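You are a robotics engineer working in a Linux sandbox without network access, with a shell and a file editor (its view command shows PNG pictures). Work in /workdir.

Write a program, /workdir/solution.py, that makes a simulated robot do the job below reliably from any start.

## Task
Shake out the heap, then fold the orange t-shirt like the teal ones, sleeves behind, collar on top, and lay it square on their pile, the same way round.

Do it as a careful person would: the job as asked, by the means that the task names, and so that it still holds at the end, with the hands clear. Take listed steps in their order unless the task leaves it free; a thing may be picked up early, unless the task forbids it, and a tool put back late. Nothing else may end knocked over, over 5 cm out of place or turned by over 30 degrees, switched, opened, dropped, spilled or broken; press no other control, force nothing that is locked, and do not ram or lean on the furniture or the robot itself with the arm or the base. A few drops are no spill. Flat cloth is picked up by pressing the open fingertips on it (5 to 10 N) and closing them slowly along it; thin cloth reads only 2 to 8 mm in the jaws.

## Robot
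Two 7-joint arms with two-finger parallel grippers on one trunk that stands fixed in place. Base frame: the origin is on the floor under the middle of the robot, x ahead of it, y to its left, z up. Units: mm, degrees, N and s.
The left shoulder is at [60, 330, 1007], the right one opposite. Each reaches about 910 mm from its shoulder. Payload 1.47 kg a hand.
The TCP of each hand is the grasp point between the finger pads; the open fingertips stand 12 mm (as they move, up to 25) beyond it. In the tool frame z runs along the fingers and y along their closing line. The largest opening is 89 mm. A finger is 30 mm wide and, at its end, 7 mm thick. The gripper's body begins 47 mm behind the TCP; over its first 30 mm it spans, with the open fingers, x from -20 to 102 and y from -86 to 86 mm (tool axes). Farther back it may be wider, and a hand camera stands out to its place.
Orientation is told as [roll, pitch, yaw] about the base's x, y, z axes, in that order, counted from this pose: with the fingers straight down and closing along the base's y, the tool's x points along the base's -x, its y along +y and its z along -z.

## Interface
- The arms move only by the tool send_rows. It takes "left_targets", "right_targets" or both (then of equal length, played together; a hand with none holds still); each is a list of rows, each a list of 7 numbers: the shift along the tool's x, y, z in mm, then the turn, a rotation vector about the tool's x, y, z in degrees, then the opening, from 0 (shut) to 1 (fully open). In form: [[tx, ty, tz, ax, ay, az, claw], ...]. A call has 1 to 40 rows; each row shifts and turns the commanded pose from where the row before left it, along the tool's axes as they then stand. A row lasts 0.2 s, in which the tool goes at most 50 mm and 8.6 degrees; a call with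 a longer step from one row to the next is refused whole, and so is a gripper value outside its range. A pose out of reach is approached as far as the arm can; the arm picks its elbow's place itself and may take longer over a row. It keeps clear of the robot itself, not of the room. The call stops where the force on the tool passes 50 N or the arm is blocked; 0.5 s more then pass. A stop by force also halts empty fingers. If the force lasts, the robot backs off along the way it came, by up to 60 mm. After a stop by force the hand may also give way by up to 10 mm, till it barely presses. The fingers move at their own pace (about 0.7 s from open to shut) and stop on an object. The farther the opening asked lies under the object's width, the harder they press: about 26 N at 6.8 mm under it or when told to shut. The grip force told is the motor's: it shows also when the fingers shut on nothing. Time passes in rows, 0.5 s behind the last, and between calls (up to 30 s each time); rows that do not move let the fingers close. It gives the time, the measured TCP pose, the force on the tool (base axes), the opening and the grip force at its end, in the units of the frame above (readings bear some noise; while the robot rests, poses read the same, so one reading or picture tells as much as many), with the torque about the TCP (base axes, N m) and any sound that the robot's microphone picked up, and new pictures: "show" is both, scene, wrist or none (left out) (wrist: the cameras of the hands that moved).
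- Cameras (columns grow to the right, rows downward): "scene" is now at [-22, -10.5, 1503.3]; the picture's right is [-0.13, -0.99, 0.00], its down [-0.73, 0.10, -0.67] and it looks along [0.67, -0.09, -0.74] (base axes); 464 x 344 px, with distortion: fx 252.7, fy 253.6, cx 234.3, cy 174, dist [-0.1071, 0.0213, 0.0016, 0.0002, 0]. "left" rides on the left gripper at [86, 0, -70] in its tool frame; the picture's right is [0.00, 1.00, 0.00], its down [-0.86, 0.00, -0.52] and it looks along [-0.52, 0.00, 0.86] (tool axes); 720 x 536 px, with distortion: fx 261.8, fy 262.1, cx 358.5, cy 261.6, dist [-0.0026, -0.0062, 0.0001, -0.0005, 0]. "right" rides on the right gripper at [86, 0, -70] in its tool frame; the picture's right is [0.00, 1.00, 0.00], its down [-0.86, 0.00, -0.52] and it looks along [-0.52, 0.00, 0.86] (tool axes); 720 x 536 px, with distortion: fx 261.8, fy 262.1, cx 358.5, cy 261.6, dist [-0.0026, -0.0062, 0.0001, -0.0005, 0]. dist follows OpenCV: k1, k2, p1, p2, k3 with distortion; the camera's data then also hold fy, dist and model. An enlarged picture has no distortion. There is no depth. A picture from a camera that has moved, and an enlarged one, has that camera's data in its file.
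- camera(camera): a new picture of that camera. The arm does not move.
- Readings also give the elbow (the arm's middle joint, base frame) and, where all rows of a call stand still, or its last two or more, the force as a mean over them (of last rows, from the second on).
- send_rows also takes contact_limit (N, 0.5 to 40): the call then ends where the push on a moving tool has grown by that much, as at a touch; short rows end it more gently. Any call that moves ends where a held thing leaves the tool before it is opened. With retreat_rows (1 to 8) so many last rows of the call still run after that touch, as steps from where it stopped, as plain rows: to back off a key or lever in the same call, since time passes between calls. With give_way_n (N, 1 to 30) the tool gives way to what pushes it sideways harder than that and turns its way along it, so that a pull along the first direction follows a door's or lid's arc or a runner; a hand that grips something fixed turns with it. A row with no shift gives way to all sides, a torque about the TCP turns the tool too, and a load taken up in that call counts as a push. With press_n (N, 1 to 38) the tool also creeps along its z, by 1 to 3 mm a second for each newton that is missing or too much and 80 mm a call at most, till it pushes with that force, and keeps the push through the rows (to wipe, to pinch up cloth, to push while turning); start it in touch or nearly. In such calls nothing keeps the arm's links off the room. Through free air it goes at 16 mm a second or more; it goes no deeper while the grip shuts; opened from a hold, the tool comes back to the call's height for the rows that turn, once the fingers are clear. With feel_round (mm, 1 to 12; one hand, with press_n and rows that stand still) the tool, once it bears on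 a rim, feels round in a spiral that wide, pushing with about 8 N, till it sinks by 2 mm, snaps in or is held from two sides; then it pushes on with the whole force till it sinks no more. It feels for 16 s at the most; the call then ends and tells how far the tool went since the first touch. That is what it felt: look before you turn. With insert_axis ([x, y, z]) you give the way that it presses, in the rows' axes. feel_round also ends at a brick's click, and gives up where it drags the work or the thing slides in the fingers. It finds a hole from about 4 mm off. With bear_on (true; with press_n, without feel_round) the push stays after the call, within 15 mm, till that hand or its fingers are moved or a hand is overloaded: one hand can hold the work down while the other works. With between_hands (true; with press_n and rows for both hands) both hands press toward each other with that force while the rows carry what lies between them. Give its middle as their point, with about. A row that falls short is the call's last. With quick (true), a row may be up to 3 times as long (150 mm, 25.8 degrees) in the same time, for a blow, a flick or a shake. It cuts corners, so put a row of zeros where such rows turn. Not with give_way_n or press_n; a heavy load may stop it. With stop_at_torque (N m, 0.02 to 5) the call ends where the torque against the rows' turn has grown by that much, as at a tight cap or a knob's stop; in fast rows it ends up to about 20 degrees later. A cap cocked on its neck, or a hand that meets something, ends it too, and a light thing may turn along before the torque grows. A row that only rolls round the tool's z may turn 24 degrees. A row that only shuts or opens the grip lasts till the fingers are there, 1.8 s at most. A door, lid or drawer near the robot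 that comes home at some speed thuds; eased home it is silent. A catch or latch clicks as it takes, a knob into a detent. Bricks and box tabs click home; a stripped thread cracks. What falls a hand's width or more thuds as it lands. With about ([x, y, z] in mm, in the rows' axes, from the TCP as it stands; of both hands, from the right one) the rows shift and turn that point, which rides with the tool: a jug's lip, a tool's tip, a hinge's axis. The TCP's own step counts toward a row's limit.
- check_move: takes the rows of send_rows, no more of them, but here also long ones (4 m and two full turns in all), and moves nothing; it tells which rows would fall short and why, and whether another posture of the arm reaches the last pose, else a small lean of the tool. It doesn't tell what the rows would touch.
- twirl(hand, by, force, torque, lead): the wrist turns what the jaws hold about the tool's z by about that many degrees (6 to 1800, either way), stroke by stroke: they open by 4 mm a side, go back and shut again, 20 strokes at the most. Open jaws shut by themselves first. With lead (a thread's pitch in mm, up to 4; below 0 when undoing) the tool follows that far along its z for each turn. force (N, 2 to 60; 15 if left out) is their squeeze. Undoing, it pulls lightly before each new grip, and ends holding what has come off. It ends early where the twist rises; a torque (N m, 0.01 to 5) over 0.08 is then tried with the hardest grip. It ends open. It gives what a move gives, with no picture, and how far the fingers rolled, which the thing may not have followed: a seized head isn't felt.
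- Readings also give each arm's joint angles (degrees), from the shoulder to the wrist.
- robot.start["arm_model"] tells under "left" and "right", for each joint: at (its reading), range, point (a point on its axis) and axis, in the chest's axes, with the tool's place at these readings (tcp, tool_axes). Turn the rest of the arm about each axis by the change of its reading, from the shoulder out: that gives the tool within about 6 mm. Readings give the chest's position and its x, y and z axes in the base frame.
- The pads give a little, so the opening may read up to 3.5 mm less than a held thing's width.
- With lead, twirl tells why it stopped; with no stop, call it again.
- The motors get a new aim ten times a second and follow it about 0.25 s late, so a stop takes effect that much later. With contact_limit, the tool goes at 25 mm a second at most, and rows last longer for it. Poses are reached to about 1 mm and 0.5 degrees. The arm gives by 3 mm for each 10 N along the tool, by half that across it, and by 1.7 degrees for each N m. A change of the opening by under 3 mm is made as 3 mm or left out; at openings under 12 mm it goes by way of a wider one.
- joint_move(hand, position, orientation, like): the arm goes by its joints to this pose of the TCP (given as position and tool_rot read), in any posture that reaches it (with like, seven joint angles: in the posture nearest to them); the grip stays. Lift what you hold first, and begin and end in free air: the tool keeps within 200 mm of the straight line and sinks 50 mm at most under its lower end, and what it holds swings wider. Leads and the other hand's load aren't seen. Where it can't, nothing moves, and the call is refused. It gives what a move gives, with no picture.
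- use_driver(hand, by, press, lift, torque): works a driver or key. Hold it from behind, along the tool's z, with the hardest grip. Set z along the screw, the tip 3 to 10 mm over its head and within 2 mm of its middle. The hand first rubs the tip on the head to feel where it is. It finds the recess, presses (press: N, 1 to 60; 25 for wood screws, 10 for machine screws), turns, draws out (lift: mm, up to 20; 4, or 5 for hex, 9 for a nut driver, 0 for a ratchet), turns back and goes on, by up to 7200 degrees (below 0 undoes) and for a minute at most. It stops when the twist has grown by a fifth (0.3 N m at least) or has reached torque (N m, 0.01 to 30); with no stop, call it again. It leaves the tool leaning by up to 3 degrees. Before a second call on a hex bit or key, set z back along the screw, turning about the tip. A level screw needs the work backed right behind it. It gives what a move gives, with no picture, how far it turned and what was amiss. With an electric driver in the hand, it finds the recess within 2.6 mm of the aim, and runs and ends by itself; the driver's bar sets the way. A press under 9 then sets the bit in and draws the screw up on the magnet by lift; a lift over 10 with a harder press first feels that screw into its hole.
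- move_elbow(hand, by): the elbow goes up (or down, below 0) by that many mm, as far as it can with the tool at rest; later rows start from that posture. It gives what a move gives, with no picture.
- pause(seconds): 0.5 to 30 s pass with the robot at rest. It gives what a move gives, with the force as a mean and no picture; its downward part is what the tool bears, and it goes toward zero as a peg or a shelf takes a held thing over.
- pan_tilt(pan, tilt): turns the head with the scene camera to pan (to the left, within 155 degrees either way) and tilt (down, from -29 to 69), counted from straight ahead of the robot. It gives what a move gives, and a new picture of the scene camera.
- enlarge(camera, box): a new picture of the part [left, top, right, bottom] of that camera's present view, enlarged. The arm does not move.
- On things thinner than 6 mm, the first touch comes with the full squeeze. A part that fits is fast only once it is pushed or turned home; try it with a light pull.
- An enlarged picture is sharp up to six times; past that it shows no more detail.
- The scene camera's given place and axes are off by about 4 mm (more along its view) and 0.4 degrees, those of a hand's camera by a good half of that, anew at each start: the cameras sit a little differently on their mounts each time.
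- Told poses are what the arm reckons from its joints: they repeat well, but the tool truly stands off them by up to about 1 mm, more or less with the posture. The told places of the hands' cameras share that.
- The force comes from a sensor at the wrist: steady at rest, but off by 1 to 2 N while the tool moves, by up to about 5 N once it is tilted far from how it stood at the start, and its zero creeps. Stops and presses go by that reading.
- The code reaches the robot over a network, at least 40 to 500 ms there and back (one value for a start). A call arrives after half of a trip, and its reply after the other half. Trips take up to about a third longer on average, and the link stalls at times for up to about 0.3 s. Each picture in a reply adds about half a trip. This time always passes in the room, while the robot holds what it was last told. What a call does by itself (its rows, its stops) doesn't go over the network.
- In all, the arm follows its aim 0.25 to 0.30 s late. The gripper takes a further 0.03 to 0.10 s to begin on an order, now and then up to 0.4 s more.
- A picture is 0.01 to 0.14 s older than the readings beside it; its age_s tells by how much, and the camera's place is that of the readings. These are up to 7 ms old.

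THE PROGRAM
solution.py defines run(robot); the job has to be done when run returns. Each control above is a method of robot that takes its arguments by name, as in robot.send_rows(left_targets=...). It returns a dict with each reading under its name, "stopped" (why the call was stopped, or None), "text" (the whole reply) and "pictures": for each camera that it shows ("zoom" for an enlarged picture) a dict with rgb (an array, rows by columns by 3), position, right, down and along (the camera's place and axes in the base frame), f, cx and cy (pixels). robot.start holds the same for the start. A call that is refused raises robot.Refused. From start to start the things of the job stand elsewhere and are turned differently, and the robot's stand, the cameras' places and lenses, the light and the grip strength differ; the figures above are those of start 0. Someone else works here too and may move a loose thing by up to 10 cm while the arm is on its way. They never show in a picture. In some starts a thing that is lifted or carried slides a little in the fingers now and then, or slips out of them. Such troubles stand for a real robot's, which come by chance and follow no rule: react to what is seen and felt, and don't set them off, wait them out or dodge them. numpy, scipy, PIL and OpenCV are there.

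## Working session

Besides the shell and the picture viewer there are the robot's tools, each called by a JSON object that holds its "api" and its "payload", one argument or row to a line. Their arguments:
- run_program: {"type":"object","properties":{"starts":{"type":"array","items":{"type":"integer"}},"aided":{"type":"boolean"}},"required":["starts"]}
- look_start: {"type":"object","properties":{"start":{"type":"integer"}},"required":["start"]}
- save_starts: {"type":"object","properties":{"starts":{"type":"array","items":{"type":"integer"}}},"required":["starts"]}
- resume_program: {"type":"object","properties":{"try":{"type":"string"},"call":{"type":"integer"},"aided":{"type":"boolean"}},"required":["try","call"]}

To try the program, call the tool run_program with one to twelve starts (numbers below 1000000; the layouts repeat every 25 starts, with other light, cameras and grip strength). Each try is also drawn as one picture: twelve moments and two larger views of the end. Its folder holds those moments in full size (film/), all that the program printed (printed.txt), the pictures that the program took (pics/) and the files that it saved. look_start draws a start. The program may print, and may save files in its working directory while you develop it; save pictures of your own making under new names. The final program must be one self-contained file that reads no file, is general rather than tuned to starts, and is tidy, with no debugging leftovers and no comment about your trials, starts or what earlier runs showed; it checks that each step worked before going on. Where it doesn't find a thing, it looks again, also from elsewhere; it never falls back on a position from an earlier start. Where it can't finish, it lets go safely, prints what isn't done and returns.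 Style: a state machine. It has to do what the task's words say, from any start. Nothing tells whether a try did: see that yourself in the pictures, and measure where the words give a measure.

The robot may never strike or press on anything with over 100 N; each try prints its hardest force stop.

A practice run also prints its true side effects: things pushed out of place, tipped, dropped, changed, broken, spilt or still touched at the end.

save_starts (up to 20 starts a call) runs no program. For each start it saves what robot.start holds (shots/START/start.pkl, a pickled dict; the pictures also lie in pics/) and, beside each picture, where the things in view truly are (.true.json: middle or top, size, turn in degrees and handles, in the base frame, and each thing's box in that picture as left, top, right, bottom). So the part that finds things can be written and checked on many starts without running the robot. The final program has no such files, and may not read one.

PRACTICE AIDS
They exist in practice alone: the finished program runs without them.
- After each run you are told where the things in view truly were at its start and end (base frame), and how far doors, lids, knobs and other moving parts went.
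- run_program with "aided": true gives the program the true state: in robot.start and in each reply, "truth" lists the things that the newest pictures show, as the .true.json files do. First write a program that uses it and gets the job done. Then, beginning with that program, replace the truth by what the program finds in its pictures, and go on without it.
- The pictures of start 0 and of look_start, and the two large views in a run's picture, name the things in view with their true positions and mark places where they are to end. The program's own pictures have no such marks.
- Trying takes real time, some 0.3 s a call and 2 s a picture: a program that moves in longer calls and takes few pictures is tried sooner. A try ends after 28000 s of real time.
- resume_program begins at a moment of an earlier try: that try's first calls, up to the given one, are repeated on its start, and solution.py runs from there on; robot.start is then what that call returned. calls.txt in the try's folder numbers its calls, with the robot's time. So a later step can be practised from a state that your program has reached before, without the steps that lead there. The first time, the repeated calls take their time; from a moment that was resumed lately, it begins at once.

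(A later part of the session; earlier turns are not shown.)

View /tmp/m.png

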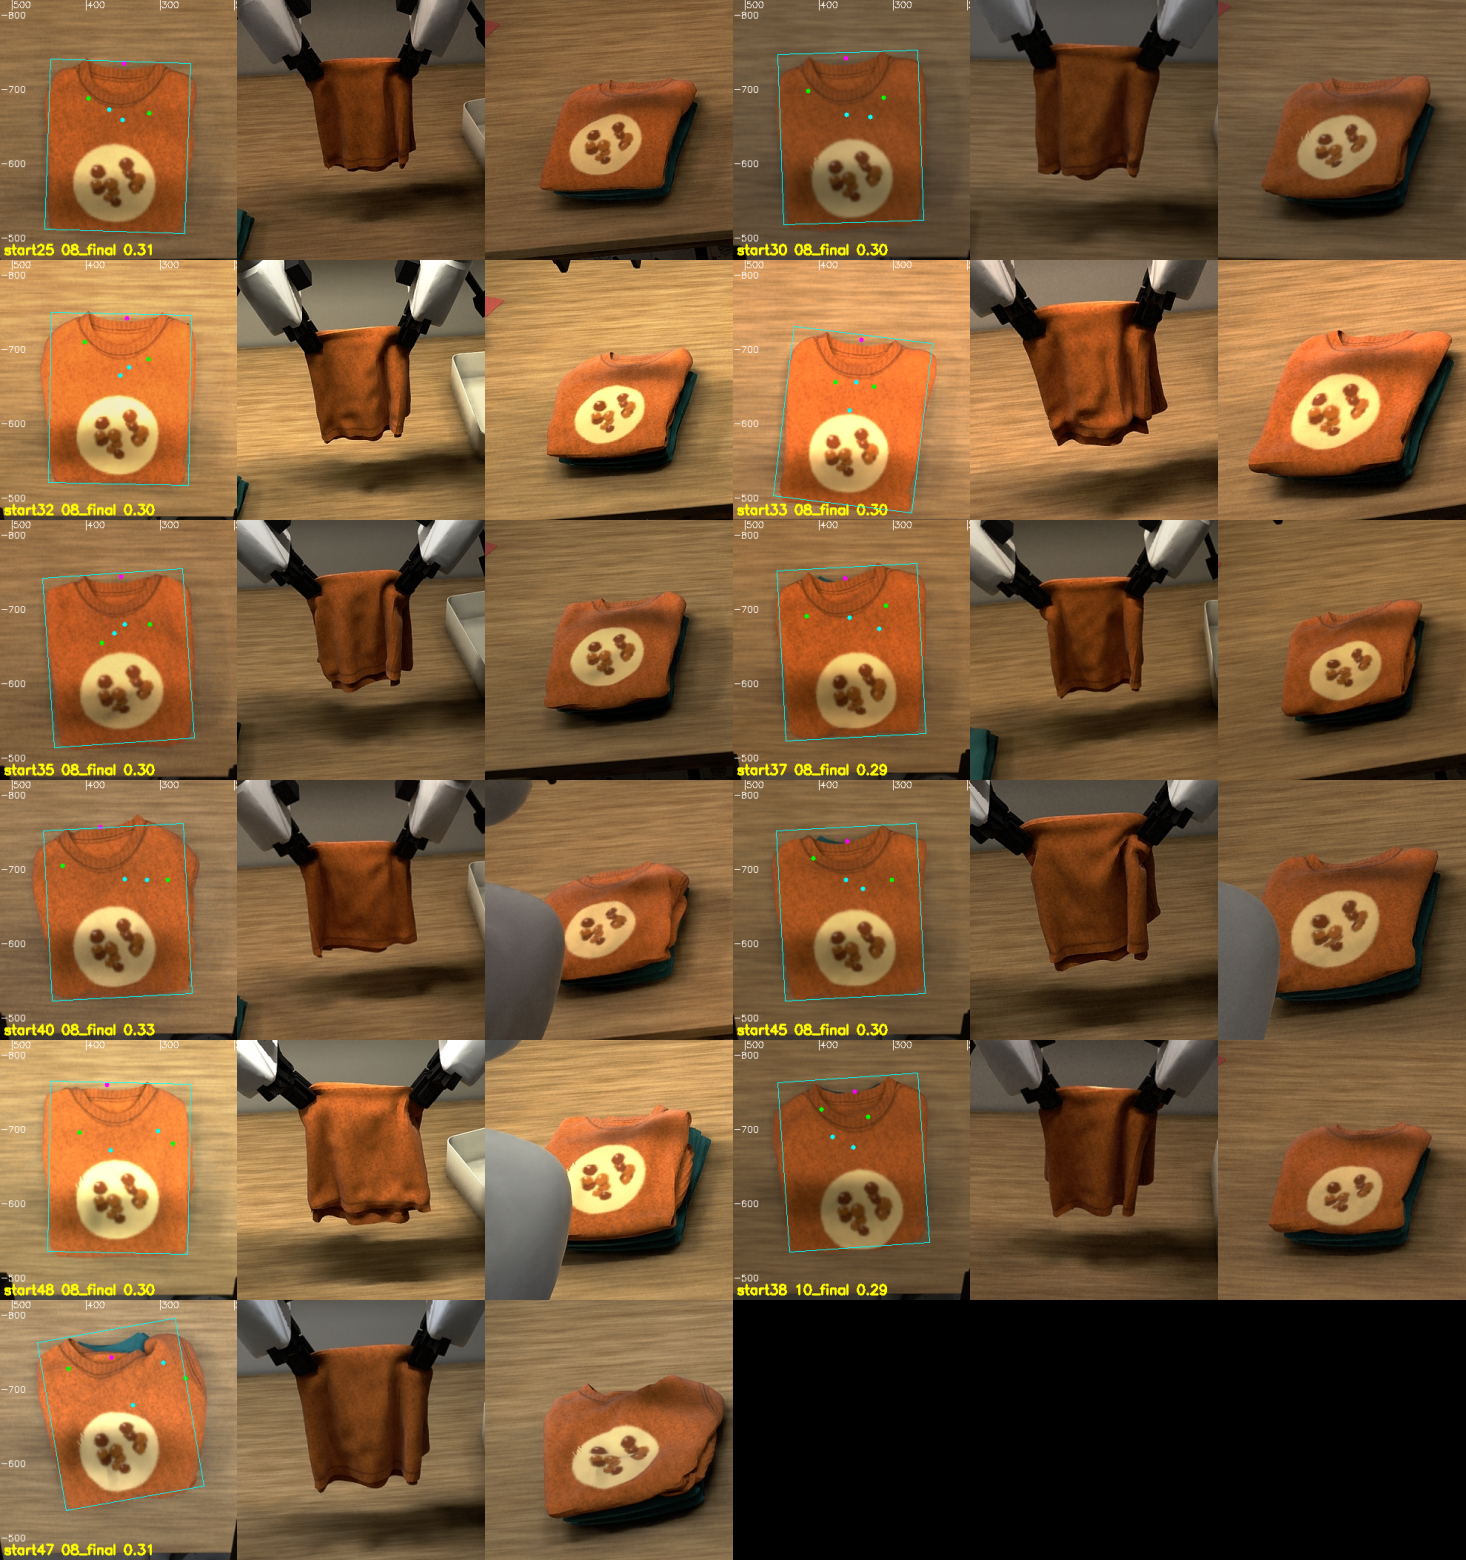

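```bash
cd /workdir; grep -v '^     T' runs/016_start39/log.txt | cut -c1-330 | sed -n '60,175p'
```

```text
#44 pictures_from<pictures_from<look t=105.1 w=554 l [610, 51, 1150] op88.7 F[0.2, 0.0, -0.2] e262 q[27, 18, 4, 64, -11, 82, 31] | r [600, -220, 919] op26.9 F[0.2, 0.1, 0.2] e-305 q[10, 16, 1, 99, 0, 63, 11]
   find_front Frame(origin=array([733.52, -10.7 ]), along=array([ 1.  , -0.04]))
   strip [-166, -163, -160, -159, -158, -155, -153, -152, -152, -209, -229, -226, -168] [156, 158, 160, 161, 164, 166, 169, 172, 219, 237, 247, 209, 159]
== tuck table 739.3009899991137
#46 take<tuck t=109.0 w=560 l [494, -82, 813] op31.6 F[-0.2, -0.2, -0.1] e194 q[60, 23, -13, 118, -61, 23, 101] | r [875, -98, 813] op32.0 F[-0.3, -0.4, 1.0] e-226 q[22, 65, -9, 53, -13, 25, 34]
   still [876.02 -98.12] 0.75 0.1
   still [494.53 -81.14] 0.73 0.02
#47 pinch<take<tuck t=111.8 w=569 l [495, -82, 758] op31.6 F[0.1, -0.1, 0.0] e163 q[62, 31, -16, 116, -68, 19, 111] | r [876, -98, 757] op32.0 F[-0.2, -0.8, 1.4] e-224 q[23, 72, -11, 50, -14, 20, 37]
#48 pinch<take<tuck t=113.0 w=576 l [500, -83, 752] op31.6 F[-1.2, -0.1, 4.2] e159 q[62, 32, -16, 115, -69, 18, 111] | r [879, -98, 754] op32.0 F[-0.2, -0.6, 1.3] e-225 q[22, 74, -11, 47, -13, 21, 37]
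#49 pinch<take<tuck t=114.3 w=583 l [502, -83, 752] op31.6 F[-1.6, 0.1, 6.2] e159 q[62, 32, -16, 114, -69, 18, 111] | r [883, -98, 751] op32.0 F[-0.2, -0.9, 2.1] e-227 q[22, 76, -11, 45, -13, 22, 36]
#50 pinch<take<tuck t=115.5 w=591 l [502, -83, 752] op31.6 F[-1.7, 0.2, 6.6] e159 q[62, 32, -16, 114, -69, 18, 111] | r [884, -98, 750] op32.0 F[-1.1, -0.4, 4.9] e-228 q[22, 77, -10, 43, -13, 23, 36]
#51 pinch<take<tuck t=117.1 w=603 l [504, -77, 752] op2.0 F[0.3, -1.2, 7.2] e160 q[62, 32, -17, 115, -70, 18, 112] | r [888, -91, 750] op2.4 F[-1.8, -0.9, 7.5] e-228 q[21, 80, -10, 37, -12, 26, 36]
#52 tuck t=121.5 w=635 l [498, 18, 844] op1.5 F[2.0, -0.2, -0.3] e260 q[56, 9, -18, 133, -68, 19, 98] | r [899, -7, 835] op2.4 F[-2.6, -0.1, 2.8] e-215 q[22, 76, 3, 42, -141, 28, 151]
  !! ['left hand out of reach, approached as far as the arm can: row 13 (row 13: the arm would meet the other arm; short by 13.0 mm and 0.0 degrees)']
#53 tuck t=124.4 w=657 l [499, -96, 758] op1.5 F[0.4, -0.1, 0.4] e160 q[61, 32, -13, 113, -66, 21, 108] | r [891, -110, 757] op2.4 F[-0.3, -0.2, 1.5] e-281 q[4, 78, 26, 44, -73, 27, 61]
#54 release<tuck t=126.8 w=670 l [499, -116, 849] op26.9 F[0.1, -0.2, -0.3] e195 q[58, 23, -7, 111, -53, 30, 93] | r [891, -129, 845] op26.9 F[0.2, -0.9, 1.2] e-306 q[0, 66, 31, 54, -71, 31, 57]
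== look table 739.3009899991137
#55 park<look t=129.2 w=673 l [600, 220, 920] op26.9 F[0.0, -0.1, -0.4] e299 q[14, 16, -3, 99, 1, 63, 10] | r [890, -128, 845] op26.9 F[-0.1, -0.8, 1.3] e-306 q[0, 66, 31, 54, -71, 31, 57]
#56 park<look t=131.5 w=675 l [600, 220, 919] op26.9 F[0.0, -0.1, -0.2] e299 q[14, 16, -3, 99, 1, 63, 10] | r [599, -220, 920] op26.9 F[-0.5, -0.1, -0.1] e-303 q[11, 16, 0, 99, 0, 63, 11]
#57 pictures_from<pictures_from<look t=133.5 w=678 l [610, 50, 1149] op88.7 F[0.1, 0.2, -0.3] e260 q[29, 17, 2, 65, -10, 81, 31] | r [600, -220, 920] op26.9 F[0.6, -0.1, -0.3] e-303 q[11, 16, 0, 99, 0, 64, 12]
   find_front Frame(origin=array([743.38, -31.34]), along=array([ 1.  , -0.06]))
   strip [-94, -95, -91, -90, -89, -90, -91, -92, -93, -92, -92, -93, -94] [151, 154, 157, 160, 160, 162, 165, 205, 226, 250, 240, 200, 146]
== tuck table 739.3009899991137
#59 take<tuck t=138.6 w=685 l [872, 47, 814] op30.8 F[0.1, -0.1, -0.2] e220 q[23, 67, -5, 52, -22, 20, 38] | r [508, 70, 813] op31.6 F[-0.3, -1.2, 1.4] e-188 q[61, 24, -14, 116, -57, 28, 102]
   still [872.25  47.75] 0.69 0.08
   still [507.69  70.62] 0.71 0.04
#60 pinch<take<tuck t=141.7 w=694 l [873, 48, 757] op30.8 F[-0.1, 0.0, 0.1] e216 q[24, 74, -9, 49, -23, 14, 42] | r [508, 71, 757] op31.6 F[0.0, -0.6, 1.4] e-159 q[62, 32, -16, 114, -62, 23, 110]
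#61 pinch<take<tuck t=143.0 w=701 l [879, 47, 754] op30.8 F[-1.3, -0.3, 3.5] e219 q[23, 77, -8, 44, -22, 16, 40] | r [511, 71, 753] op31.6 F[0.0, -0.3, 1.3] e-157 q[62, 33, -16, 113, -62, 23, 110]
#62 pinch<take<tuck t=144.2 w=709 l [881, 46, 754] op30.8 F[-1.4, -0.3, 3.7] e219 q[23, 78, -8, 43, -22, 17, 40] | r [514, 71, 750] op31.6 F[-0.8, -0.5, 3.1] e-155 q[62, 34, -16, 113, -63, 22, 110]
#63 pinch<take<tuck t=146.0 w=723 l [885, 40, 753] op5.6 F[-1.5, 1.3, 6.3] e220 q[23, 81, -7, 37, -21, 19, 39] | r [515, 66, 750] op5.3 F[-0.1, 1.0, 6.8] e-157 q[61, 33, -17, 114, -64, 21, 111]
#64 tuck t=150.2 w=758 l [886, -67, 859] op3.6 F[-0.1, 0.2, -0.3] e202 q[20, 85, 27, 28, -144, 27, 126] | r [499, -40, 859] op0.0 F[0.0, -0.8, 1.2] e-274 q[57, 5, -19, 134, -63, 24, 98]
  !! ['stopped in row 10 (right hand): the held thing left the tool; the commanded pose is now the measured one']
tuck: no cloth in the right hand
== recover table 739.3009899991137
#65 recover t=151.2 w=764 l [886, -67, 859] op3.6 F[-0.2, 0.0, -0.3] e202 q[20, 85, 27, 28, -144, 27, 126] | r [499, -40, 859] op36.0 F[0.1, -0.6, 1.2] e-274 q[57, 5, -19, 134, -63, 24, 98]
#66 park<recover t=153.8 w=779 l [886, -67, 859] op3.6 F[-0.1, -0.1, -0.1] e202 q[20, 85, 27, 27, -144, 27, 126] | r [600, -220, 920] op36.0 F[0.2, -0.1, -0.3] e-302 q[12, 16, -1, 99, 0, 64, 11]
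#67 recover t=155.8 w=793 l [883, 40, 762] op3.6 F[0.2, -0.3, 0.4] e269 q[6, 81, 34, 43, -98, 24, 74] | r [600, -220, 920] op36.0 F[0.1, -0.1, 0.1] e-301 q[13, 16, -1, 99, 0, 64, 11]
#68 release<recover t=158.0 w=804 l [876, 40, 852] op40.0 F[0.1, -0.1, -0.1] e286 q[2, 68, 36, 55, -92, 28, 72] | r [600, -220, 919] op36.0 F[0.1, -0.1, 0.1] e-301 q[13, 16, -1, 99, 0, 64, 11]
== look table 739.3009899991137
#69 park<look t=160.7 w=806 l [600, 221, 920] op40.0 F[0.1, 0.0, 0.2] e303 q[12, 16, 0, 100, 0, 63, 11] | r [600, -220, 919] op36.0 F[0.2, -0.2, 0.0] e-301 q[13, 16, -1, 99, 0, 64, 11]
#70 park<look t=161.6 w=807 l [600, 220, 920] op40.0 F[0.1, -0.1, 0.1] e303 q[12, 16, 0, 100, 0, 63, 11] | r [600, -220, 919] op36.0 F[0.2, -0.1, -0.2] e-301 q[13, 16, -1, 99, 0, 64, 11]
#71 pictures_from<pictures_from<look t=163.6 w=810 l [611, 50, 1148] op88.7 F[-0.2, -0.3, -0.7] e262 q[26, 18, 5, 64, -11, 81, 31] | r [600, -220, 919] op36.0 F[0.1, 0.1, 0.2] e-301 q[13, 16, -1, 99, 0, 64, 11]
   find_front None
   find_hem None
== shake_out table 739.3009899991137
   find_ends [array([ 868.77, -120.44]), array([528.73,  37.64])]
#73 take_ends<shake_out t=166.3 w=813 l [539, 210, 940] op36.7 F[0.1, -0.3, 0.2] e311 q[14, 4, 0, 111, 0, 63, 13] | r [600, -220, 919] op36.0 F[0.0, -0.3, 0.0] e-301 q[13, 16, -1, 99, 0, 64, 11]
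#74 take<take_ends<shake_out t=169.1 w=817 l [540, 209, 941] op36.7 F[-0.2, 0.1, 0.0] e311 q[14, 4, 0, 111, 0, 63, 14] | r [879, -120, 879] op36.0 F[0.0, -0.6, 1.3] e-241 q[19, 59, -7, 52, -8, 33, 24]
   still [ 879.28 -120.44] 0.82 0.14
#75 pinch<take<take_ends t=171.4 w=823 l [540, 209, 941] op36.7 F[0.0, -0.3, 0.0] e311 q[14, 4, 0, 111, 0, 63, 14] | r [880, -121, 756] op36.0 F[-0.2, -0.6, 0.7] e-236 q[20, 71, -9, 51, -9, 20, 27]
#76 pinch<take<take_ends<shake_out t=172.6 w=831 l [540, 210, 941] op36.7 F[-0.2, -0.3, -0.1] e311 q[14, 4, 0, 111, 0, 63, 14] | r [883, -121, 752] op36.0 F[-0.4, -0.4, 2.5] e-238 q[19, 73, -9, 48, -9, 21, 27]
#77 pinch<take<take_ends<shake_out t=173.9 w=839 l [540, 210, 941] op36.7 F[-0.1, -0.2, -0.1] e311 q[14, 4, 0, 111, 0, 63, 14] | r [886, -121, 752] op36.0 F[-1.1, -0.5, 4.5] e-239 q[19, 74, -8, 46, -9, 22, 27]
#78 pinch<take<take_ends<shake_out t=175.7 w=852 l [540, 210, 941] op36.7 F[-0.2, -0.1, -0.1] e311 q[14, 4, 0, 111, 0, 63, 14] | r [888, -114, 751] op2.4 F[-0.4, -1.2, 6.2] e-237 q[19, 76, -9, 43, -8, 24, 27]
#79 take_ends<shake_out t=178.7 w=873 l [540, 210, 941] op36.7 F[-0.3, -0.1, 0.1] e311 q[14, 4, 0, 111, 0, 63, 14] | r [603, -164, 775] op2.4 F[0.3, -0.2, -0.5] e-277 q[15, 30, 1, 103, -1, 46, 17]
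#80 take<take_ends<shake_out t=181.0 w=889 l [530, 39, 871] op36.7 F[0.0, 0.0, 0.0] e261 q[25, 19, 7, 103, -3, 56, 33] | r [603, -164, 775] op2.4 F[0.0, 0.1, -0.3] e-277 q[15, 30, 1, 103, -1, 46, 17]
   still [528.73  37.64] 0.96 0.21
#81 pinch<take<take_ends t=183.0 w=905 l [529, 38, 749] op36.7 F[-0.3, 0.3, 4.4] e239 q[26, 30, 6, 108, -5, 40, 35] | r [603, -164, 776] op2.4 F[0.3, -0.2, 0.2] e-277 q[15, 30, 1, 103, -1, 46, 17]
#82 pinch<take<take_ends<shake_out t=184.2 w=916 l [530, 36, 749] op37.2 F[-1.1, -0.2, 6.1] e238 q[26, 31, 6, 108, -5, 39, 35] | r [602, -164, 776] op2.4 F[0.1, -0.1, -0.2] e-277 q[15, 30, 1, 103, -1, 46, 17]
#83 pinch<take<take_ends<shake_out t=186.1 w=934 l [530, 31, 749] op6.8 F[-0.7, 1.9, 8.2] e235 q[26, 31, 6, 107, -5, 40, 36] | r [602, -164, 776] op2.4 F[0.1, -0.1, 0.3] e-277 q[15, 30, 1, 103, -1, 46, 17]
#84 lift_and_shake<shake_out t=190.1 w=967 l [618, 103, 1194] op4.1 F[0.0, -0.1, -0.2] e285 q[20, 13, 3, 65, -4, 81, 24] | r [621, -105, 1198] op2.4 F[-0.3, -0.3, 0.1] e-283 q[19, 14, 4, 62, -4, 83, 23]
#85 lift_and_shake<shake_out t=195.4 w=1005 l [618, 207, 1194] op4.4 F[-0.3, -1.5, -0.2] e313 q[12, 5, 0, 75, 0, 78, 12] | r [623, -209, 1198] op2.4 F[-0.1, 0.8, 0.0] e-312 q[11, 7, 0, 72, 0, 80, 11]
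#86 lift_and_shake<shake_out t=196.4 w=1013 l [620, 206, 1279] op4.4 F[0.4, -1.1, -0.5] e310 q[13, 6, 0, 63, -3, 82, 13] | r [620, -204, 1279] op2.4 F[0.3, 0.1, 0.1] e-309 q[12, 7, 1, 61, -2, 83, 13]
#87 lift_and_shake<shake_out t=198.6 w=1030 l [619, 205, 1180] op4.4 F[-0.4, -0.9, 0.0] e321 q[13, -2, 0, 92, -3, 63, 14] | r [618, -206, 1180] op2.4 F[0.1, 0.6, 0.8] e-321 q[11, -2, 1, 91, -2, 63, 14]
   find_hanging Hanging(depth=200.0, middle=13.449697636063771, print_seen=False)
#88 draw_out<shake_out t=203.5 w=1059 l [489, 190, 749] op4.1 F[1.0, -1.3, 2.8] e293 q[19, 12, -1, 142, -10, 15, 28] | r [485, -222, 748] op2.4 F[0.9, 0.8, 1.6] e-302 q[15, 11, -1, 144, -9, 15, 22]
#89 release<draw_out<shake_out t=205.7 w=1070 l [481, 191, 836] op26.9 F[0.2, 0.0, 0.0] e316 q[18, -2, 0, 141, -6, 31, 24] | r [477, -222, 837] op26.4 F[0.0, -0.1, 0.1] e-322 q[14, -4, 0, 143, -4, 31, 19]
== look table 739.3009899991137
#90 park<look t=207.4 w=1071 l [600, 219, 919] op26.9 F[0.0, -0.2, 0.0] e301 q[13, 16, -2, 99, 0, 63, 11] | r [478, -222, 837] op26.4 F[-0.1, -0.3, 0.1] e-321 q[14, -4, 0, 143, -4, 31, 19]
#91 park<look t=209.1 w=1073 l [600, 219, 919] op26.9 F[0.0, 0.0, 0.0] e301 q[13, 16, -2, 100, 0, 63, 11] | r [600, -220, 919] op26.4 F[0.2, -0.1, -0.2] e-302 q[12, 16, 0, 99, 0, 63, 11]
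#92 pictures_from<pictures_from<look t=211.2 w=1076 l [610, 50, 1150] op88.7 F[-0.2, -0.1, 0.2] e261 q[27, 18, 4, 65, -10, 81, 31] | r [600, -221, 919] op26.4 F[0.2, -0.3, -0.5] e-303 q[12, 16, 0, 99, 0, 63, 11]
   find_front None
   find_hem None
== shake_out table 739.3009899991137
   find_ends [array([693.74,  -6.21]), array([ 474.05, -221.89])]
#94 take_ends<shake_out t=214.0 w=1080 l [610, 51, 1150] op88.7 F[-0.2, 0.2, -0.2] e261 q[27, 18, 4, 65, -10, 81, 31] | r [541, -305, 940] op36.4 F[-0.2, -0.1, -0.1] e-326 q[6, 2, -4, 114, 0, 63, 2]
#95 take<take_ends<shake_out t=216.1 w=1083 l [700, -7, 873] op37.2 F[0.0, -0.8, 1.2] e207 q[26, 53, 4, 50, -7, 69, 31] | r [541, -305, 940] op36.4 F[0.1, -0.6, 0.1] e-326 q[6, 2, -4, 114, 0, 63, 2]
   still [699.15  -6.21] 0.92 0.01
#96 pinch<take<take_ends t=218.2 w=1088 l [698, -5, 746] op36.7 F[0.0, -0.3, 0.1] e201 q[26, 61, 3, 56, -7, 56, 32] | r [541, -305, 940] op36.4 F[0.5, 0.0, -0.1] e-326 q[6, 2, -4, 114, 0, 63, 2]
#97 pinch<take<take_ends<shake_out t=219.5 w=1093 l [700, -6, 744] op37.2 F[-1.4, 0.5, 5.3] e200 q[26, 61, 3, 56, -7, 56, 32] | r [541, -305, 940] op36.4 F[0.1, -0.2, 0.0] e-326 q[6, 2, -4, 114, 0, 63, 2]
#98 pinch<take<take_ends<shake_out t=221.3 w=1102 l [702, -13, 745] op5.6 F[-0.1, 2.3, 7.7] e197 q[27, 63, 3, 53, -7, 57, 32] | r [540, -305, 940] op36.4 F[0.0, 0.0, -0.1] e-326 q[6, 2, -4, 114, 0, 63, 2]
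#99 take_ends<shake_out t=223.1 w=1112 l [545, -19, 766] op3.6 F[0.2, 0.3, -0.1] e215 q[30, 36, 6, 95, -5, 47, 39] | r [541, -305, 940] op36.4 F[0.1, -0.2, -0.1] e-326 q[6, 2, -4, 114, 0, 63, 2]
#100 take<take_ends<shake_out t=224.5 w=1122 l [545, -19, 766] op3.6 F[0.0, 0.3, 0.0] e215 q[30, 36, 6, 95, -5, 47, 39] | r [474, -222, 869] op36.4 F[0.5, -0.1, -0.2] e-319 q[12, -2, 2, 132, 0, 50, 14]
   still [ 474.05 -221.89] 0.65 0.12
#101 pinch<take<take_ends t=227.4 w=1144 l [546, -19, 766] op3.6 F[0.2, 0.2, -0.2] e215 q[30, 36, 6, 95, -5, 47, 39] | r [473, -223, 747] op36.4 F[0.4, 0.2, 0.0] e-303 q[12, 13, 2, 137, -1, 29, 15]
#102 pinch<take<take_ends<shake_out t=228.7 w=1152 l [545, -19, 766] op3.6 F[0.1, 0.1, -0.1] e215 q[30, 36, 6, 95, -5, 47, 39] | r [475, -222, 742] op36.7 F[-1.3, -0.4, 5.8] e-302 q[12, 14, 2, 137, -1, 28, 15]
#103 pinch<take<take_ends<shake_out t=230.5 w=1166 l [545, -19, 766] op3.6 F[0.0, 0.1, -0.2] e215 q[30, 36, 6, 95, -5, 47, 39] | r [476, -215, 742] op2.7 F[0.4, -0.8, 5.3] e-300 q[13, 14, 2, 137, -1, 27, 16]
#104 lift_and_shake<shake_out t=233.9 w=1185 l [620, 104, 1199] op3.6 F[-0.2, -0.2, -0.5] e283 q[19, 14, 4, 62, -5, 83, 24] | r [618, -105, 1196] op2.7 F[0.2, -0.5, 0.1] e-287 q[18, 13, 6, 64, -5, 82, 24]
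#105 lift_and_shake<shake_out t=237.2 w=1201 l [620, 160, 1199] op3.6 F[0.2, -1.2, -0.2] e301 q[15, 9, 2, 69, -2, 81, 17] | r [618, -161, 1195] op2.7 F[-0.3, 0.5, 0.0] e-304 q[13, 8, 4, 71, -2, 80, 18]
#106 lift_and_shake<shake_out t=238.4 w=1207 l [620, 158, 1280] op3.6 F[0.0, -0.8, -0.4] e302 q[16, 7, 3, 63, -5, 79, 19] | r [620, -157, 1280] op2.7 F[-0.3, 0.0, 0.2] e-303 q[14, 7, 5, 63, -5, 79, 19]
#107 lift_and_shake<shake_out t=240.6 w=1218 l [620, 157, 1179] op3.6 F[0.2, -0.6, 0.0] e316 q[15, -2, 3, 92, -4, 60, 20] | r [619, -159, 1180] op2.7 F[-0.2, 0.2, 0.4] e-316 q[13, -2, 5, 92, -4, 60, 19]
   find_hanging Hanging(depth=382.0, middle=-18.523692676808988, print_seen=False)
#108 draw_out<shake_out t=246.8 w=1246 l [489, 176, 748] op3.6 F[1.3, -0.8, 3.0] e291 q[18, 13, 1, 140, -13, 16, 31] | r [488, -138, 747] op2.7 F[0.5, 0.4, 1.2] e-282 q[20, 15, 3, 137, -15, 18, 38]
#109 release<draw_out<shake_out t=249.0 w=1253 l [480, 177, 836] op26.9 F[0.3, 0.0, -0.1] e313 q[17, -1, 3, 140, -6, 31, 26] | r [481, -139, 837] op26.4 F[0.5, -0.3, 0.2] e-305 q[19, 1, 6, 137, -8, 32, 32]
== look table 739.3009899991137
#110 park<look t=250.6 w=1255 l [480, 177, 836] op26.9 F[0.0, -0.3, 0.1] e313 q[17, -1, 3, 140, -6, 31, 26] | r [600, -221, 919] op26.4 F[0.1, 0.0, 0.2] e-305 q[10, 16, 1, 99, 0, 63, 11]
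#111 park<look t=252.2 w=1257 l [601, 220, 919] op26.9 F[-0.1, -0.2, 0.0] e304 q[11, 16, 0, 99, 0, 63, 11] | r [600, -221, 919] op26.4 F[0.3, 0.0, -0.1] e-305 q[10, 16, 1, 100, 0, 63, 12]
#112 pictures_from<pictures_from<look t=254.3 w=1259 l [610, 50, 1149] op88.4 F[0.4, 0.0, -0.2] e263 q[26, 18, 6, 65, -11, 82, 32] | r [600, -220, 919] op26.4 F[0.3, 0.1, -0.2] e-305 q[10, 16, 1, 100, 0, 63, 12]
   find_front None
   find_hem Hem(corners=[array([ 825.01, -108.24]), array([784.19, 159.67])], inward=array([-0.99, -0.16]))
== spread table 739.3009899991137
#114 take<spread t=258.9 w=1264 l [785, 150, 814] op31.3 F[0.2, -0.1, -0.1] e322 q[0, 61, 4, 53, 39, 62, 84] | r [824, -96, 811] op32.5 F[-0.2, -0.6, -0.9] e-316 q[-2, 66, 28, 51, 1, 45, -94]
   still [785.8 149.7] 0.88 0.05
   still [823.1  -96.43] 0.87 0.08
#115 pinch<take<spread t=261.1 w=1267 l [784, 149, 769] op31.3 F[0.3, -0.3, 0.1] e321 q[0, 65, 4, 52, 39, 60, 82] | r [821, -97, 766] op32.5 F[-0.5, -0.7, -0.9] e-319 q[-2, 69, 28, 52, 2, 41, -97]
  !! ['stopped in row 3 (left hand): the force on the tool passed its limit at 50 N (the readings are from after the stop); the commanded pose is now the measured one']
spread: stopped in row 3 (left hand): the force on the tool passed its limit at 50 N (the readings are from after the stop); the commanded pose is now the measured one
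== recover table 739.3009899991137
#116 recover t=262.5 w=1269 l [784, 150, 805] op35.2 F[0.3, 0.4, 0.1] e322 q[0, 62, 4, 52, 38, 62, 84] | r [821, -97, 806] op35.5 F[-0.5, -0.4, -0.5] e-321 q[-3, 65, 28, 53, 2, 43, -95]
#117 park<recover t=265.4 w=1271 l [784, 150, 805] op35.2 F[0.1, 0.0, 0.1] e322 q[0, 62, 4, 53, 38, 62, 84] | r [600, -221, 919] op35.5 F[0.1, -0.3, -0.1] e-303 q[12, 16, 0, 99, 0, 63, 11]
#118 park<recover t=267.7 w=1272 l [600, 220, 920] op35.2 F[0.3, 0.1, 0.0] e304 q[11, 16, 0, 99, 0, 63, 11] | r [600, -220, 919] op35.5 F[0.1, -0.1, -0.3] e-302 q[12, 16, 0, 99, 0, 63, 11]
== look table 739.3009899991137
#119 park<look t=268.5 w=1273 l [600, 220, 920] op35.2 F[0.4, 0.0, -0.2] e304 q[11, 16, 0, 99, 0, 64, 11] | r [600, -220, 919] op35.5 F[0.4, -0.1, -0.2] e-302 q[12, 16, 0, 99, 0, 63, 11]
#120 park<look t=269.4 w=1274 l [600, 220, 920] op35.2 F[0.4, 0.0, -0.1] e304 q[11, 16, 0, 99, 0, 64, 11] | r [600, -220, 919] op35.5 F[0.1, -0.4, -0.3] e-302 q[12, 16, 0, 99, 0, 63, 11]
#121 pictures_from<pictures_from<look t=271.4 w=1276 l [610, 50, 1148] op88.7 F[0.5, -0.3, -0.4] e262 q[26, 18, 6, 65, -11, 82, 32] | r [600, -220, 919] op35.5 F[0.5, -0.1, -0.2] e-302 q[12, 16, 0, 99, 0, 63, 11]
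   find_front None
   find_hem Hem(corners=[array([ 825.31, -109.46]), array([784.9 , 158.62])], inward=array([-0.99, -0.15]))
```

View /workdir/runs/016_start39/film.png

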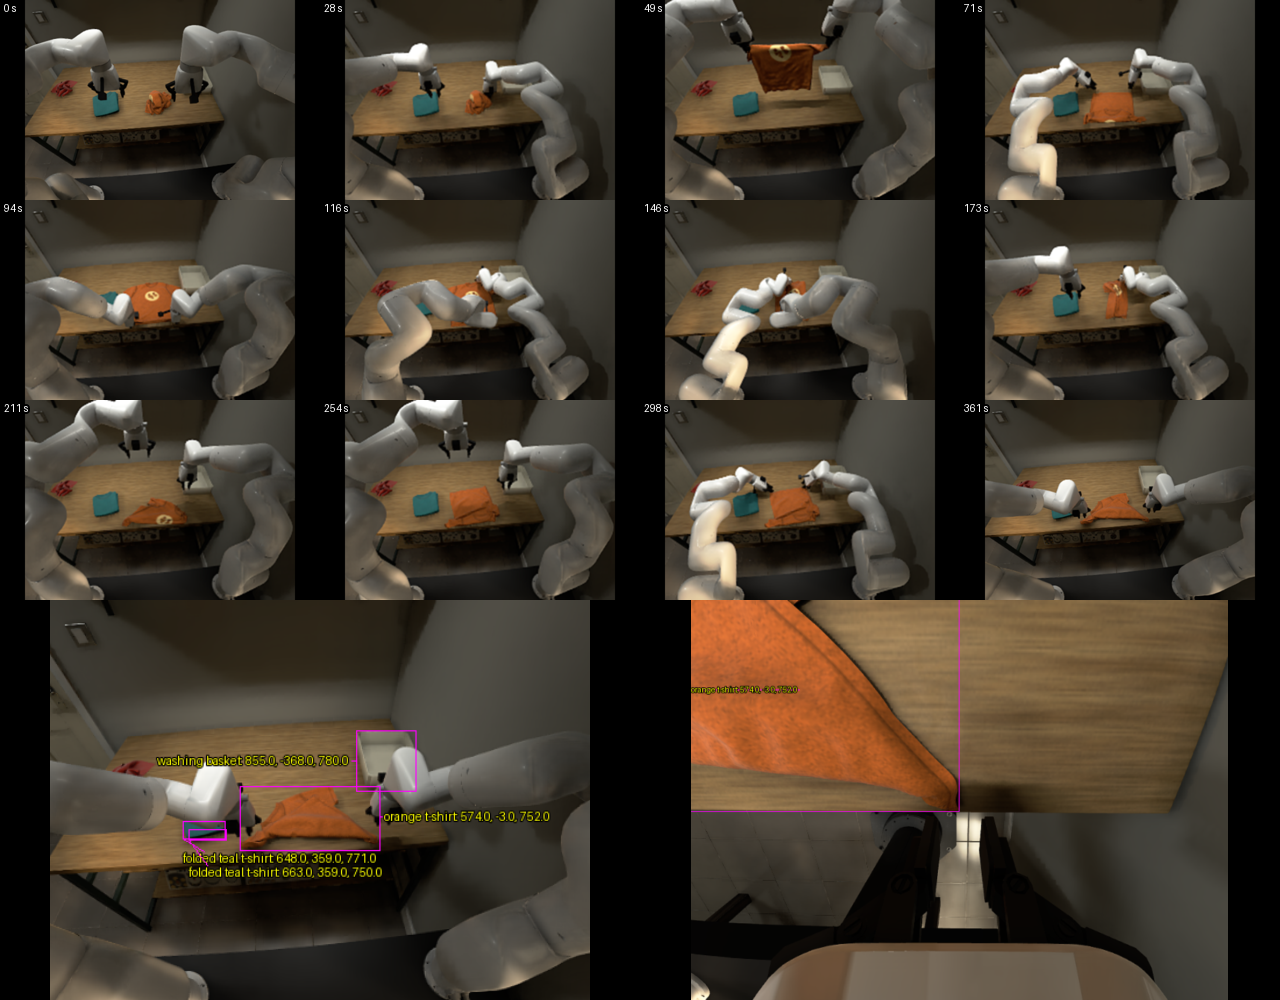

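```bash
cd /workdir; cat dev/hmap.py; cat dev/ed.py; cat dev/fk.py; sed -n 1,80p dev/ik.py; grep -h "find_hem Hem" runs/01[2356]_start*/log.txt | cut -c1-140 | head -70
```

```text
from show import *
import core
def hmap(run,s,box=(480,810,200,510)):
    fa=sorted(glob.glob(f'/workdir/runs/{run}_start{s}/*_final.pkl'))[-1]; fb=sorted(glob.glob(f'/workdir/runs/{run}_start{s}/*_second.pkl'))[-1]
    a=pk(fa)[0]; b=pk(fb)[0]
    x,y=np.mgrid[box[1]:box[0]:-1,box[3]:box[2]:-1]; zs=np.arange(738,835,1.5); sc=[]
    ta,tb=[np.clip(core.detail(p['rgb']),-0.05,0.05) for p in (a,b)]
    g=lambda m:cv2.GaussianBlur(m,(0,0),5)
    for z in zs:
        P=np.dstack([x,y,np.full(x.shape,z)]); A=cv2.remap(ta,*core.project(a,P),cv2.INTER_LINEAR); B=cv2.remap(tb,*core.project(b,P),cv2.INTER_LINEAR)
        sc.append(g(A*B)/np.sqrt(g(A*A)*g(B*B)+1e-10))
    sc=np.array(sc); Z=cv2.medianBlur(np.float32(zs[sc.argmax(0)]),5)
    rgb=core.redraw([a],np.dstack([x,y,Z]))
    col=cv2.applyColorMap(np.uint8(np.clip((Z-775)/50,0,1)*255),cv2.COLORMAP_TURBO)[...,::-1]
    return tag(rgb,s),np.ascontiguousarray(col)
if __name__=='__main__':
    ims=[]
    for s in sys.argv[2:]: ims+=hmap(sys.argv[1],s)
    mont(ims,6,310)
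class Ed:
    def __init__(s,f='/workdir/dev/core.py'): s.f=f; s.s=open(f).read()
    def rep(s,a,b,n=1):
        assert s.s.count(a)==n,(a,s.s.count(a)); s.s=s.s.replace(a,b)
    def between(s,a,b,new):
        i=s.s.index(a); j=s.s.index(b,i); s.s=s.s[:i]+new+s.s[j:]
    def save(s): open(s.f,'w').write(s.s)
import pickle,numpy as np
from scipy.spatial.transform import Rotation as Rot
AM=pickle.load(open('/workdir/shots/0/start.pkl','rb'))['arm_model']
def fk(h,q):
    m=AM[h]; R=np.eye(3); t=np.zeros(3); pts=[]; ax=[]
    for i in range(7):
        p=np.array(m['point'][i]); a=np.array(m['axis'][i]); pts.append(R@p+t+[0,0,1007]); ax.append(R@a)
        Q=Rot.from_rotvec(a/np.linalg.norm(a)*np.radians(q[i]-m['at'][i])).as_matrix()
        t=R@(p-Q@p)+t; R=R@Q
    return np.array(pts),np.array(ax),R@np.array(m['tcp'])+t+[0,0,1007],R@np.array(m['tool_axes']).T
import sys; sys.path.insert(0,'/workdir/dev')
exec(open('/workdir/dev/core.py').read())
from fk import fk
from scipy.optimize import least_squares
def ik(h,p,ey=None,q0=None):
    R=axes(p); tcp=p[:3]-25*R[:,2]
    def res(q):
        pts,ax,t,T=fk(h,q); r=[*(t-tcp),*(Rotation.from_matrix(T@R.T).as_rotvec()*200)]
        r.append((pts[3][1]-ey)*.2 if ey is not None else (pts[3][2]-1400)*.01); return r
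    s=least_squares(res,q0 if q0 is not None else [15,45,5,85,0,45,15+p[5]*-1]); return s.x,np.linalg.norm(s.fun[:6])
def segs(h,q):
    pts,ax,t,T=fk(h,q); j7=t-247*T[:,2]
    return [(pts[3],pts[4]),(pts[4],j7),(j7,t-60*T[:,2]),(pts[1],pts[3])]
def dist(ql,qr):
    s=np.linspace(0,1,25)[:,None]; A=[a+s*(b-a) for a,b in segs('left',ql)]; B=[a+s*(b-a) for a,b in segs('right',qr)]
    D=np.array([[cdist(a,b).min() for b in B] for a in A]); return round(D.min()),np.unravel_index(D.argmin(),D.shape)
if __name__=='__main__':
    np.set_printoptions(precision=0,suppress=True,legacy='1.25')
    def case(name,l,le,r,re):
        l=in_reach('left',l); r=in_reach('right',r); ql,a=ik('left',l,le); qr,b=ik('right',r,re); print(name,dist(ql,qr),ql,qr,round(a),round(b),fk('left',ql)[0][3],fk('right',qr)[0][3])
    case('1 blocked',pose((481,-28),841,(20,0)),271,pose((848,-38),839,(35,0)),-183)
    case('10 ok',pose((475,-62),834,(20,0)),214,pose((851,-65),839,(35,0)),-230)
    case('10 blocked',pose((850,91),838,(31,0)),209,pose((472,78),838,(20,0)),-257)
    case('10 ok low',pose((850,90),756,(31,0)),206,pose((474,91),753,(20,0)),-226)
    for nl in (0,20,30,40):
      for y in (-75,-50):
        for z,dy in ((750,0),(810,0),(875,117)):
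            case(f'R lean{nl} y{y} z{z}',pose((475,y+dy),z,(nl,0)),None,pose((860,y+dy),z,(35,0)),None)
   find_hem Hem(corners=[array([ 722.79, -166.9 ]), array([743.05, 105.16])], inward=array([-1.  ,  0.07]))
   find_hem Hem(corners=[array([ 727.04, -141.12]), array([712.04, 132.04])], inward=array([-1.  , -0.06]))
   find_hem Hem(corners=[array([ 767.37, -112.12]), array([730.63, 158.16])], inward=array([-0.99, -0.15]))
   find_hem Hem(corners=[array([ 741.81, -160.13]), array([749.01, 118.64])], inward=array([-1.  ,  0.03]))
   find_hem Hem(corners=[array([ 717.39, -161.24]), array([744.19, 115.19])], inward=array([-1. ,  0.1]))
   find_hem Hem(corners=[array([ 737.12, -156.58]), array([752.03, 125.91])], inward=array([-1.  ,  0.06]))
   find_hem Hem(corners=[array([ 735.09, -164.25]), array([749.02, 114.38])], inward=array([-1.  ,  0.05]))
   find_hem Hem(corners=[array([ 730.82, -142.38]), array([750.34, 132.09])], inward=array([-1.  ,  0.09]))
   find_hem Hem(corners=[array([499.26, -56.  ]), array([771.41, -51.04])], inward=array([-0.02,  1.  ]))
   find_hem Hem(corners=[array([ 724.8, -162.6]), array([736.9 , 111.98])], inward=array([-1.  ,  0.05]))
   find_hem Hem(corners=[array([ 730.29, -174.76]), array([746.56, 101.98])], inward=array([-1.  ,  0.06]))
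   find_hem Hem(corners=[array([ 727.21, -122.4 ]), array([739.31, 147.65])], inward=array([-1.  ,  0.04]))
   find_hem Hem(corners=[array([ 723.02, -159.54]), array([738.05, 116.5 ])], inward=array([-1.  ,  0.05]))
   find_hem Hem(corners=[array([ 726.74, -169.42]), array([746.1 , 108.19])], inward=array([-1.  ,  0.07]))
   find_hem Hem(corners=[array([ 737.71, -151.91]), array([753.58, 117.2 ])], inward=array([-1.  ,  0.07]))
   find_hem Hem(corners=[array([ 733.06, -135.89]), array([727.13, 135.55])], inward=array([-1.  , -0.03]))
   find_hem Hem(corners=[array([488.79, -59.3 ]), array([772.31, -61.  ])], inward=array([0.01, 1.  ]))
   find_hem Hem(corners=[array([ 734.62, -147.17]), array([747.37, 130.94])], inward=array([-1.  ,  0.05]))
   find_hem Hem(corners=[array([ 738.01, -162.83]), array([751.02, 111.45])], inward=array([-1.  ,  0.05]))
   find_hem Hem(corners=[array([ 746.01, -150.09]), array([756.01, 132.55])], inward=array([-1.  ,  0.04]))
   find_hem Hem(corners=[array([ 743.02, -161.63]), array([755.04, 115.08])], inward=array([-1.  ,  0.05]))
   find_hem Hem(corners=[array([ 739.72, -163.64]), array([750.  , 119.61])], inward=array([-1.  ,  0.03]))
   find_hem Hem(corners=[array([502.48, -45.18]), array([777.77, -53.42])], inward=array([0.03, 1.  ]))
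   find_hem Hem(corners=[array([ 726.73, -161.08]), array([746.72,  99.19])], inward=array([-1.  ,  0.09]))
   find_hem Hem(corners=[array([ 745.61, -173.44]), array([762.01, 101.43])], inward=array([-1.  ,  0.06]))
   find_hem Hem(corners=[array([ 743.88, -143.8 ]), array([749.09, 140.66])], inward=array([-1.  ,  0.03]))
   find_hem Hem(corners=[array([ 720.45, -159.16]), array([746.84, 108.44])], inward=array([-0.99,  0.1 ]))
   find_hem Hem(corners=[array([ 724.08, -170.72]), array([747.02, 103.06])], inward=array([-1.  ,  0.08]))
   find_hem Hem(corners=[array([ 727.13, -142.18]), array([740.41, 133.98])], inward=array([-1.  ,  0.05]))
   find_hem Hem(corners=[array([ 774.91, -138.34]), array([754.12, 133.94])], inward=array([-1.  , -0.08]))
   find_hem Hem(corners=[array([483.54, -52.35]), array([764.24, -64.06])], inward=array([0.05, 1.  ]))
   find_hem Hem(corners=[array([ 719.66, -141.92]), array([733.44, 134.13])], inward=array([-1.  ,  0.06]))
   find_hem Hem(corners=[array([ 742.66, -150.32]), array([747.16, 120.29])], inward=array([-1.  ,  0.02]))
   find_hem Hem(corners=[array([ 707.47, -154.75]), array([732.04, 122.38])], inward=array([-1. ,  0.1]))
   find_hem Hem(corners=[array([ 712.27, -148.2 ]), array([736.79, 127.44])], inward=array([-1.  ,  0.09]))
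   find_hem Hem(corners=[array([ 731.08, -165.79]), array([750.42, 108.28])], inward=array([-1.  ,  0.07]))
   find_hem Hem(corners=[array([ 745.31, -137.98]), array([749.  , 147.45])], inward=array([-1.  ,  0.01]))
   find_hem Hem(corners=[array([488.63, -30.18]), array([767.5 , -27.93])], inward=array([0.01, 1.  ]))
   find_hem Hem(corners=[array([ 746.06, -148.12]), array([759.84, 136.55])], inward=array([-1.  ,  0.05]))
   find_hem Hem(corners=[array([ 736.53, -159.48]), array([752.02, 116.35])], inward=array([-1.  ,  0.06]))
   find_hem Hem(corners=[array([ 737.06, -167.05]), array([753.62, 109.32])], inward=array([-1.  ,  0.07]))
   find_hem Hem(corners=[array([ 751.  , -169.93]), array([759.11, 112.85])], inward=array([-1.  ,  0.03]))
   find_hem Hem(corners=[array([ 733.01, -174.21]), array([748.02, 100.39])], inward=array([-1.  ,  0.06]))
   find_hem Hem(corners=[array([ 719.97, -173.76]), array([749.74,  99.3 ])], inward=array([-0.99,  0.11]))
   find_hem Hem(corners=[array([ 750.18, -140.31]), array([781.08, 138.74])], inward=array([-0.99,  0.11]))
   find_hem Hem(corners=[array([ 717.91, -152.8 ]), array([732.07, 120.78])], inward=array([-1.  ,  0.05]))
   find_hem Hem(corners=[array([ 717.41, -140.72]), array([739.38, 122.81])], inward=array([-1.  ,  0.08]))
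   find_hem Hem(corners=[array([ 733.23, -164.51]), array([752.02, 105.71])], inward=array([-1.  ,  0.07]))
   find_hem Hem(corners=[array([ 743.03, -135.13]), array([730.03, 148.04])], inward=array([-1.  , -0.05]))
   find_hem Hem(corners=[array([488.84, -40.  ]), array([768.16, -35.47])], inward=array([-0.02,  1.  ]))
   find_hem Hem(corners=[array([ 747.92, -150.32]), array([767.28, 132.  ])], inward=array([-1.  ,  0.07]))
   find_hem Hem(corners=[array([ 825.01, -108.24]), array([784.19, 159.67])], inward=array([-0.99, -0.16]))
   find_hem Hem(corners=[array([ 825.31, -109.46]), array([784.9 , 158.62])], inward=array([-0.99, -0.15]))
   find_hem Hem(corners=[array([ 824.4 , -109.16]), array([784.71, 159.09])], inward=array([-0.99, -0.15]))
   find_hem Hem(corners=[array([ 821.78, -107.8 ]), array([784.68, 160.18])], inward=array([-0.99, -0.13]))
   find_hem Hem(corners=[array([ 821.74, -108.04]), array([784.72, 159.86])], inward=array([-0.99, -0.13]))
   find_hem Hem(corners=[array([ 737.59, -159.88]), array([751.01, 116.76])], inward=array([-1.  ,  0.05]))
   find_hem Hem(corners=[array([ 731.72, -159.54]), array([754.03, 100.31])], inward=array([-1.  ,  0.08]))
   find_hem Hem(corners=[array([ 747.06, -177.1 ]), array([767.12, 100.87])], inward=array([-1.  ,  0.07]))
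   find_hem Hem(corners=[array([ 746.03, -161.91]), array([773.51, 113.92])], inward=array([-0.99,  0.1 ]))
```

```bash
cd /workdir; python3 dev/hmap.py 016 25 30 32 33 35 37 45 48 38
```

```text
(no output)
```

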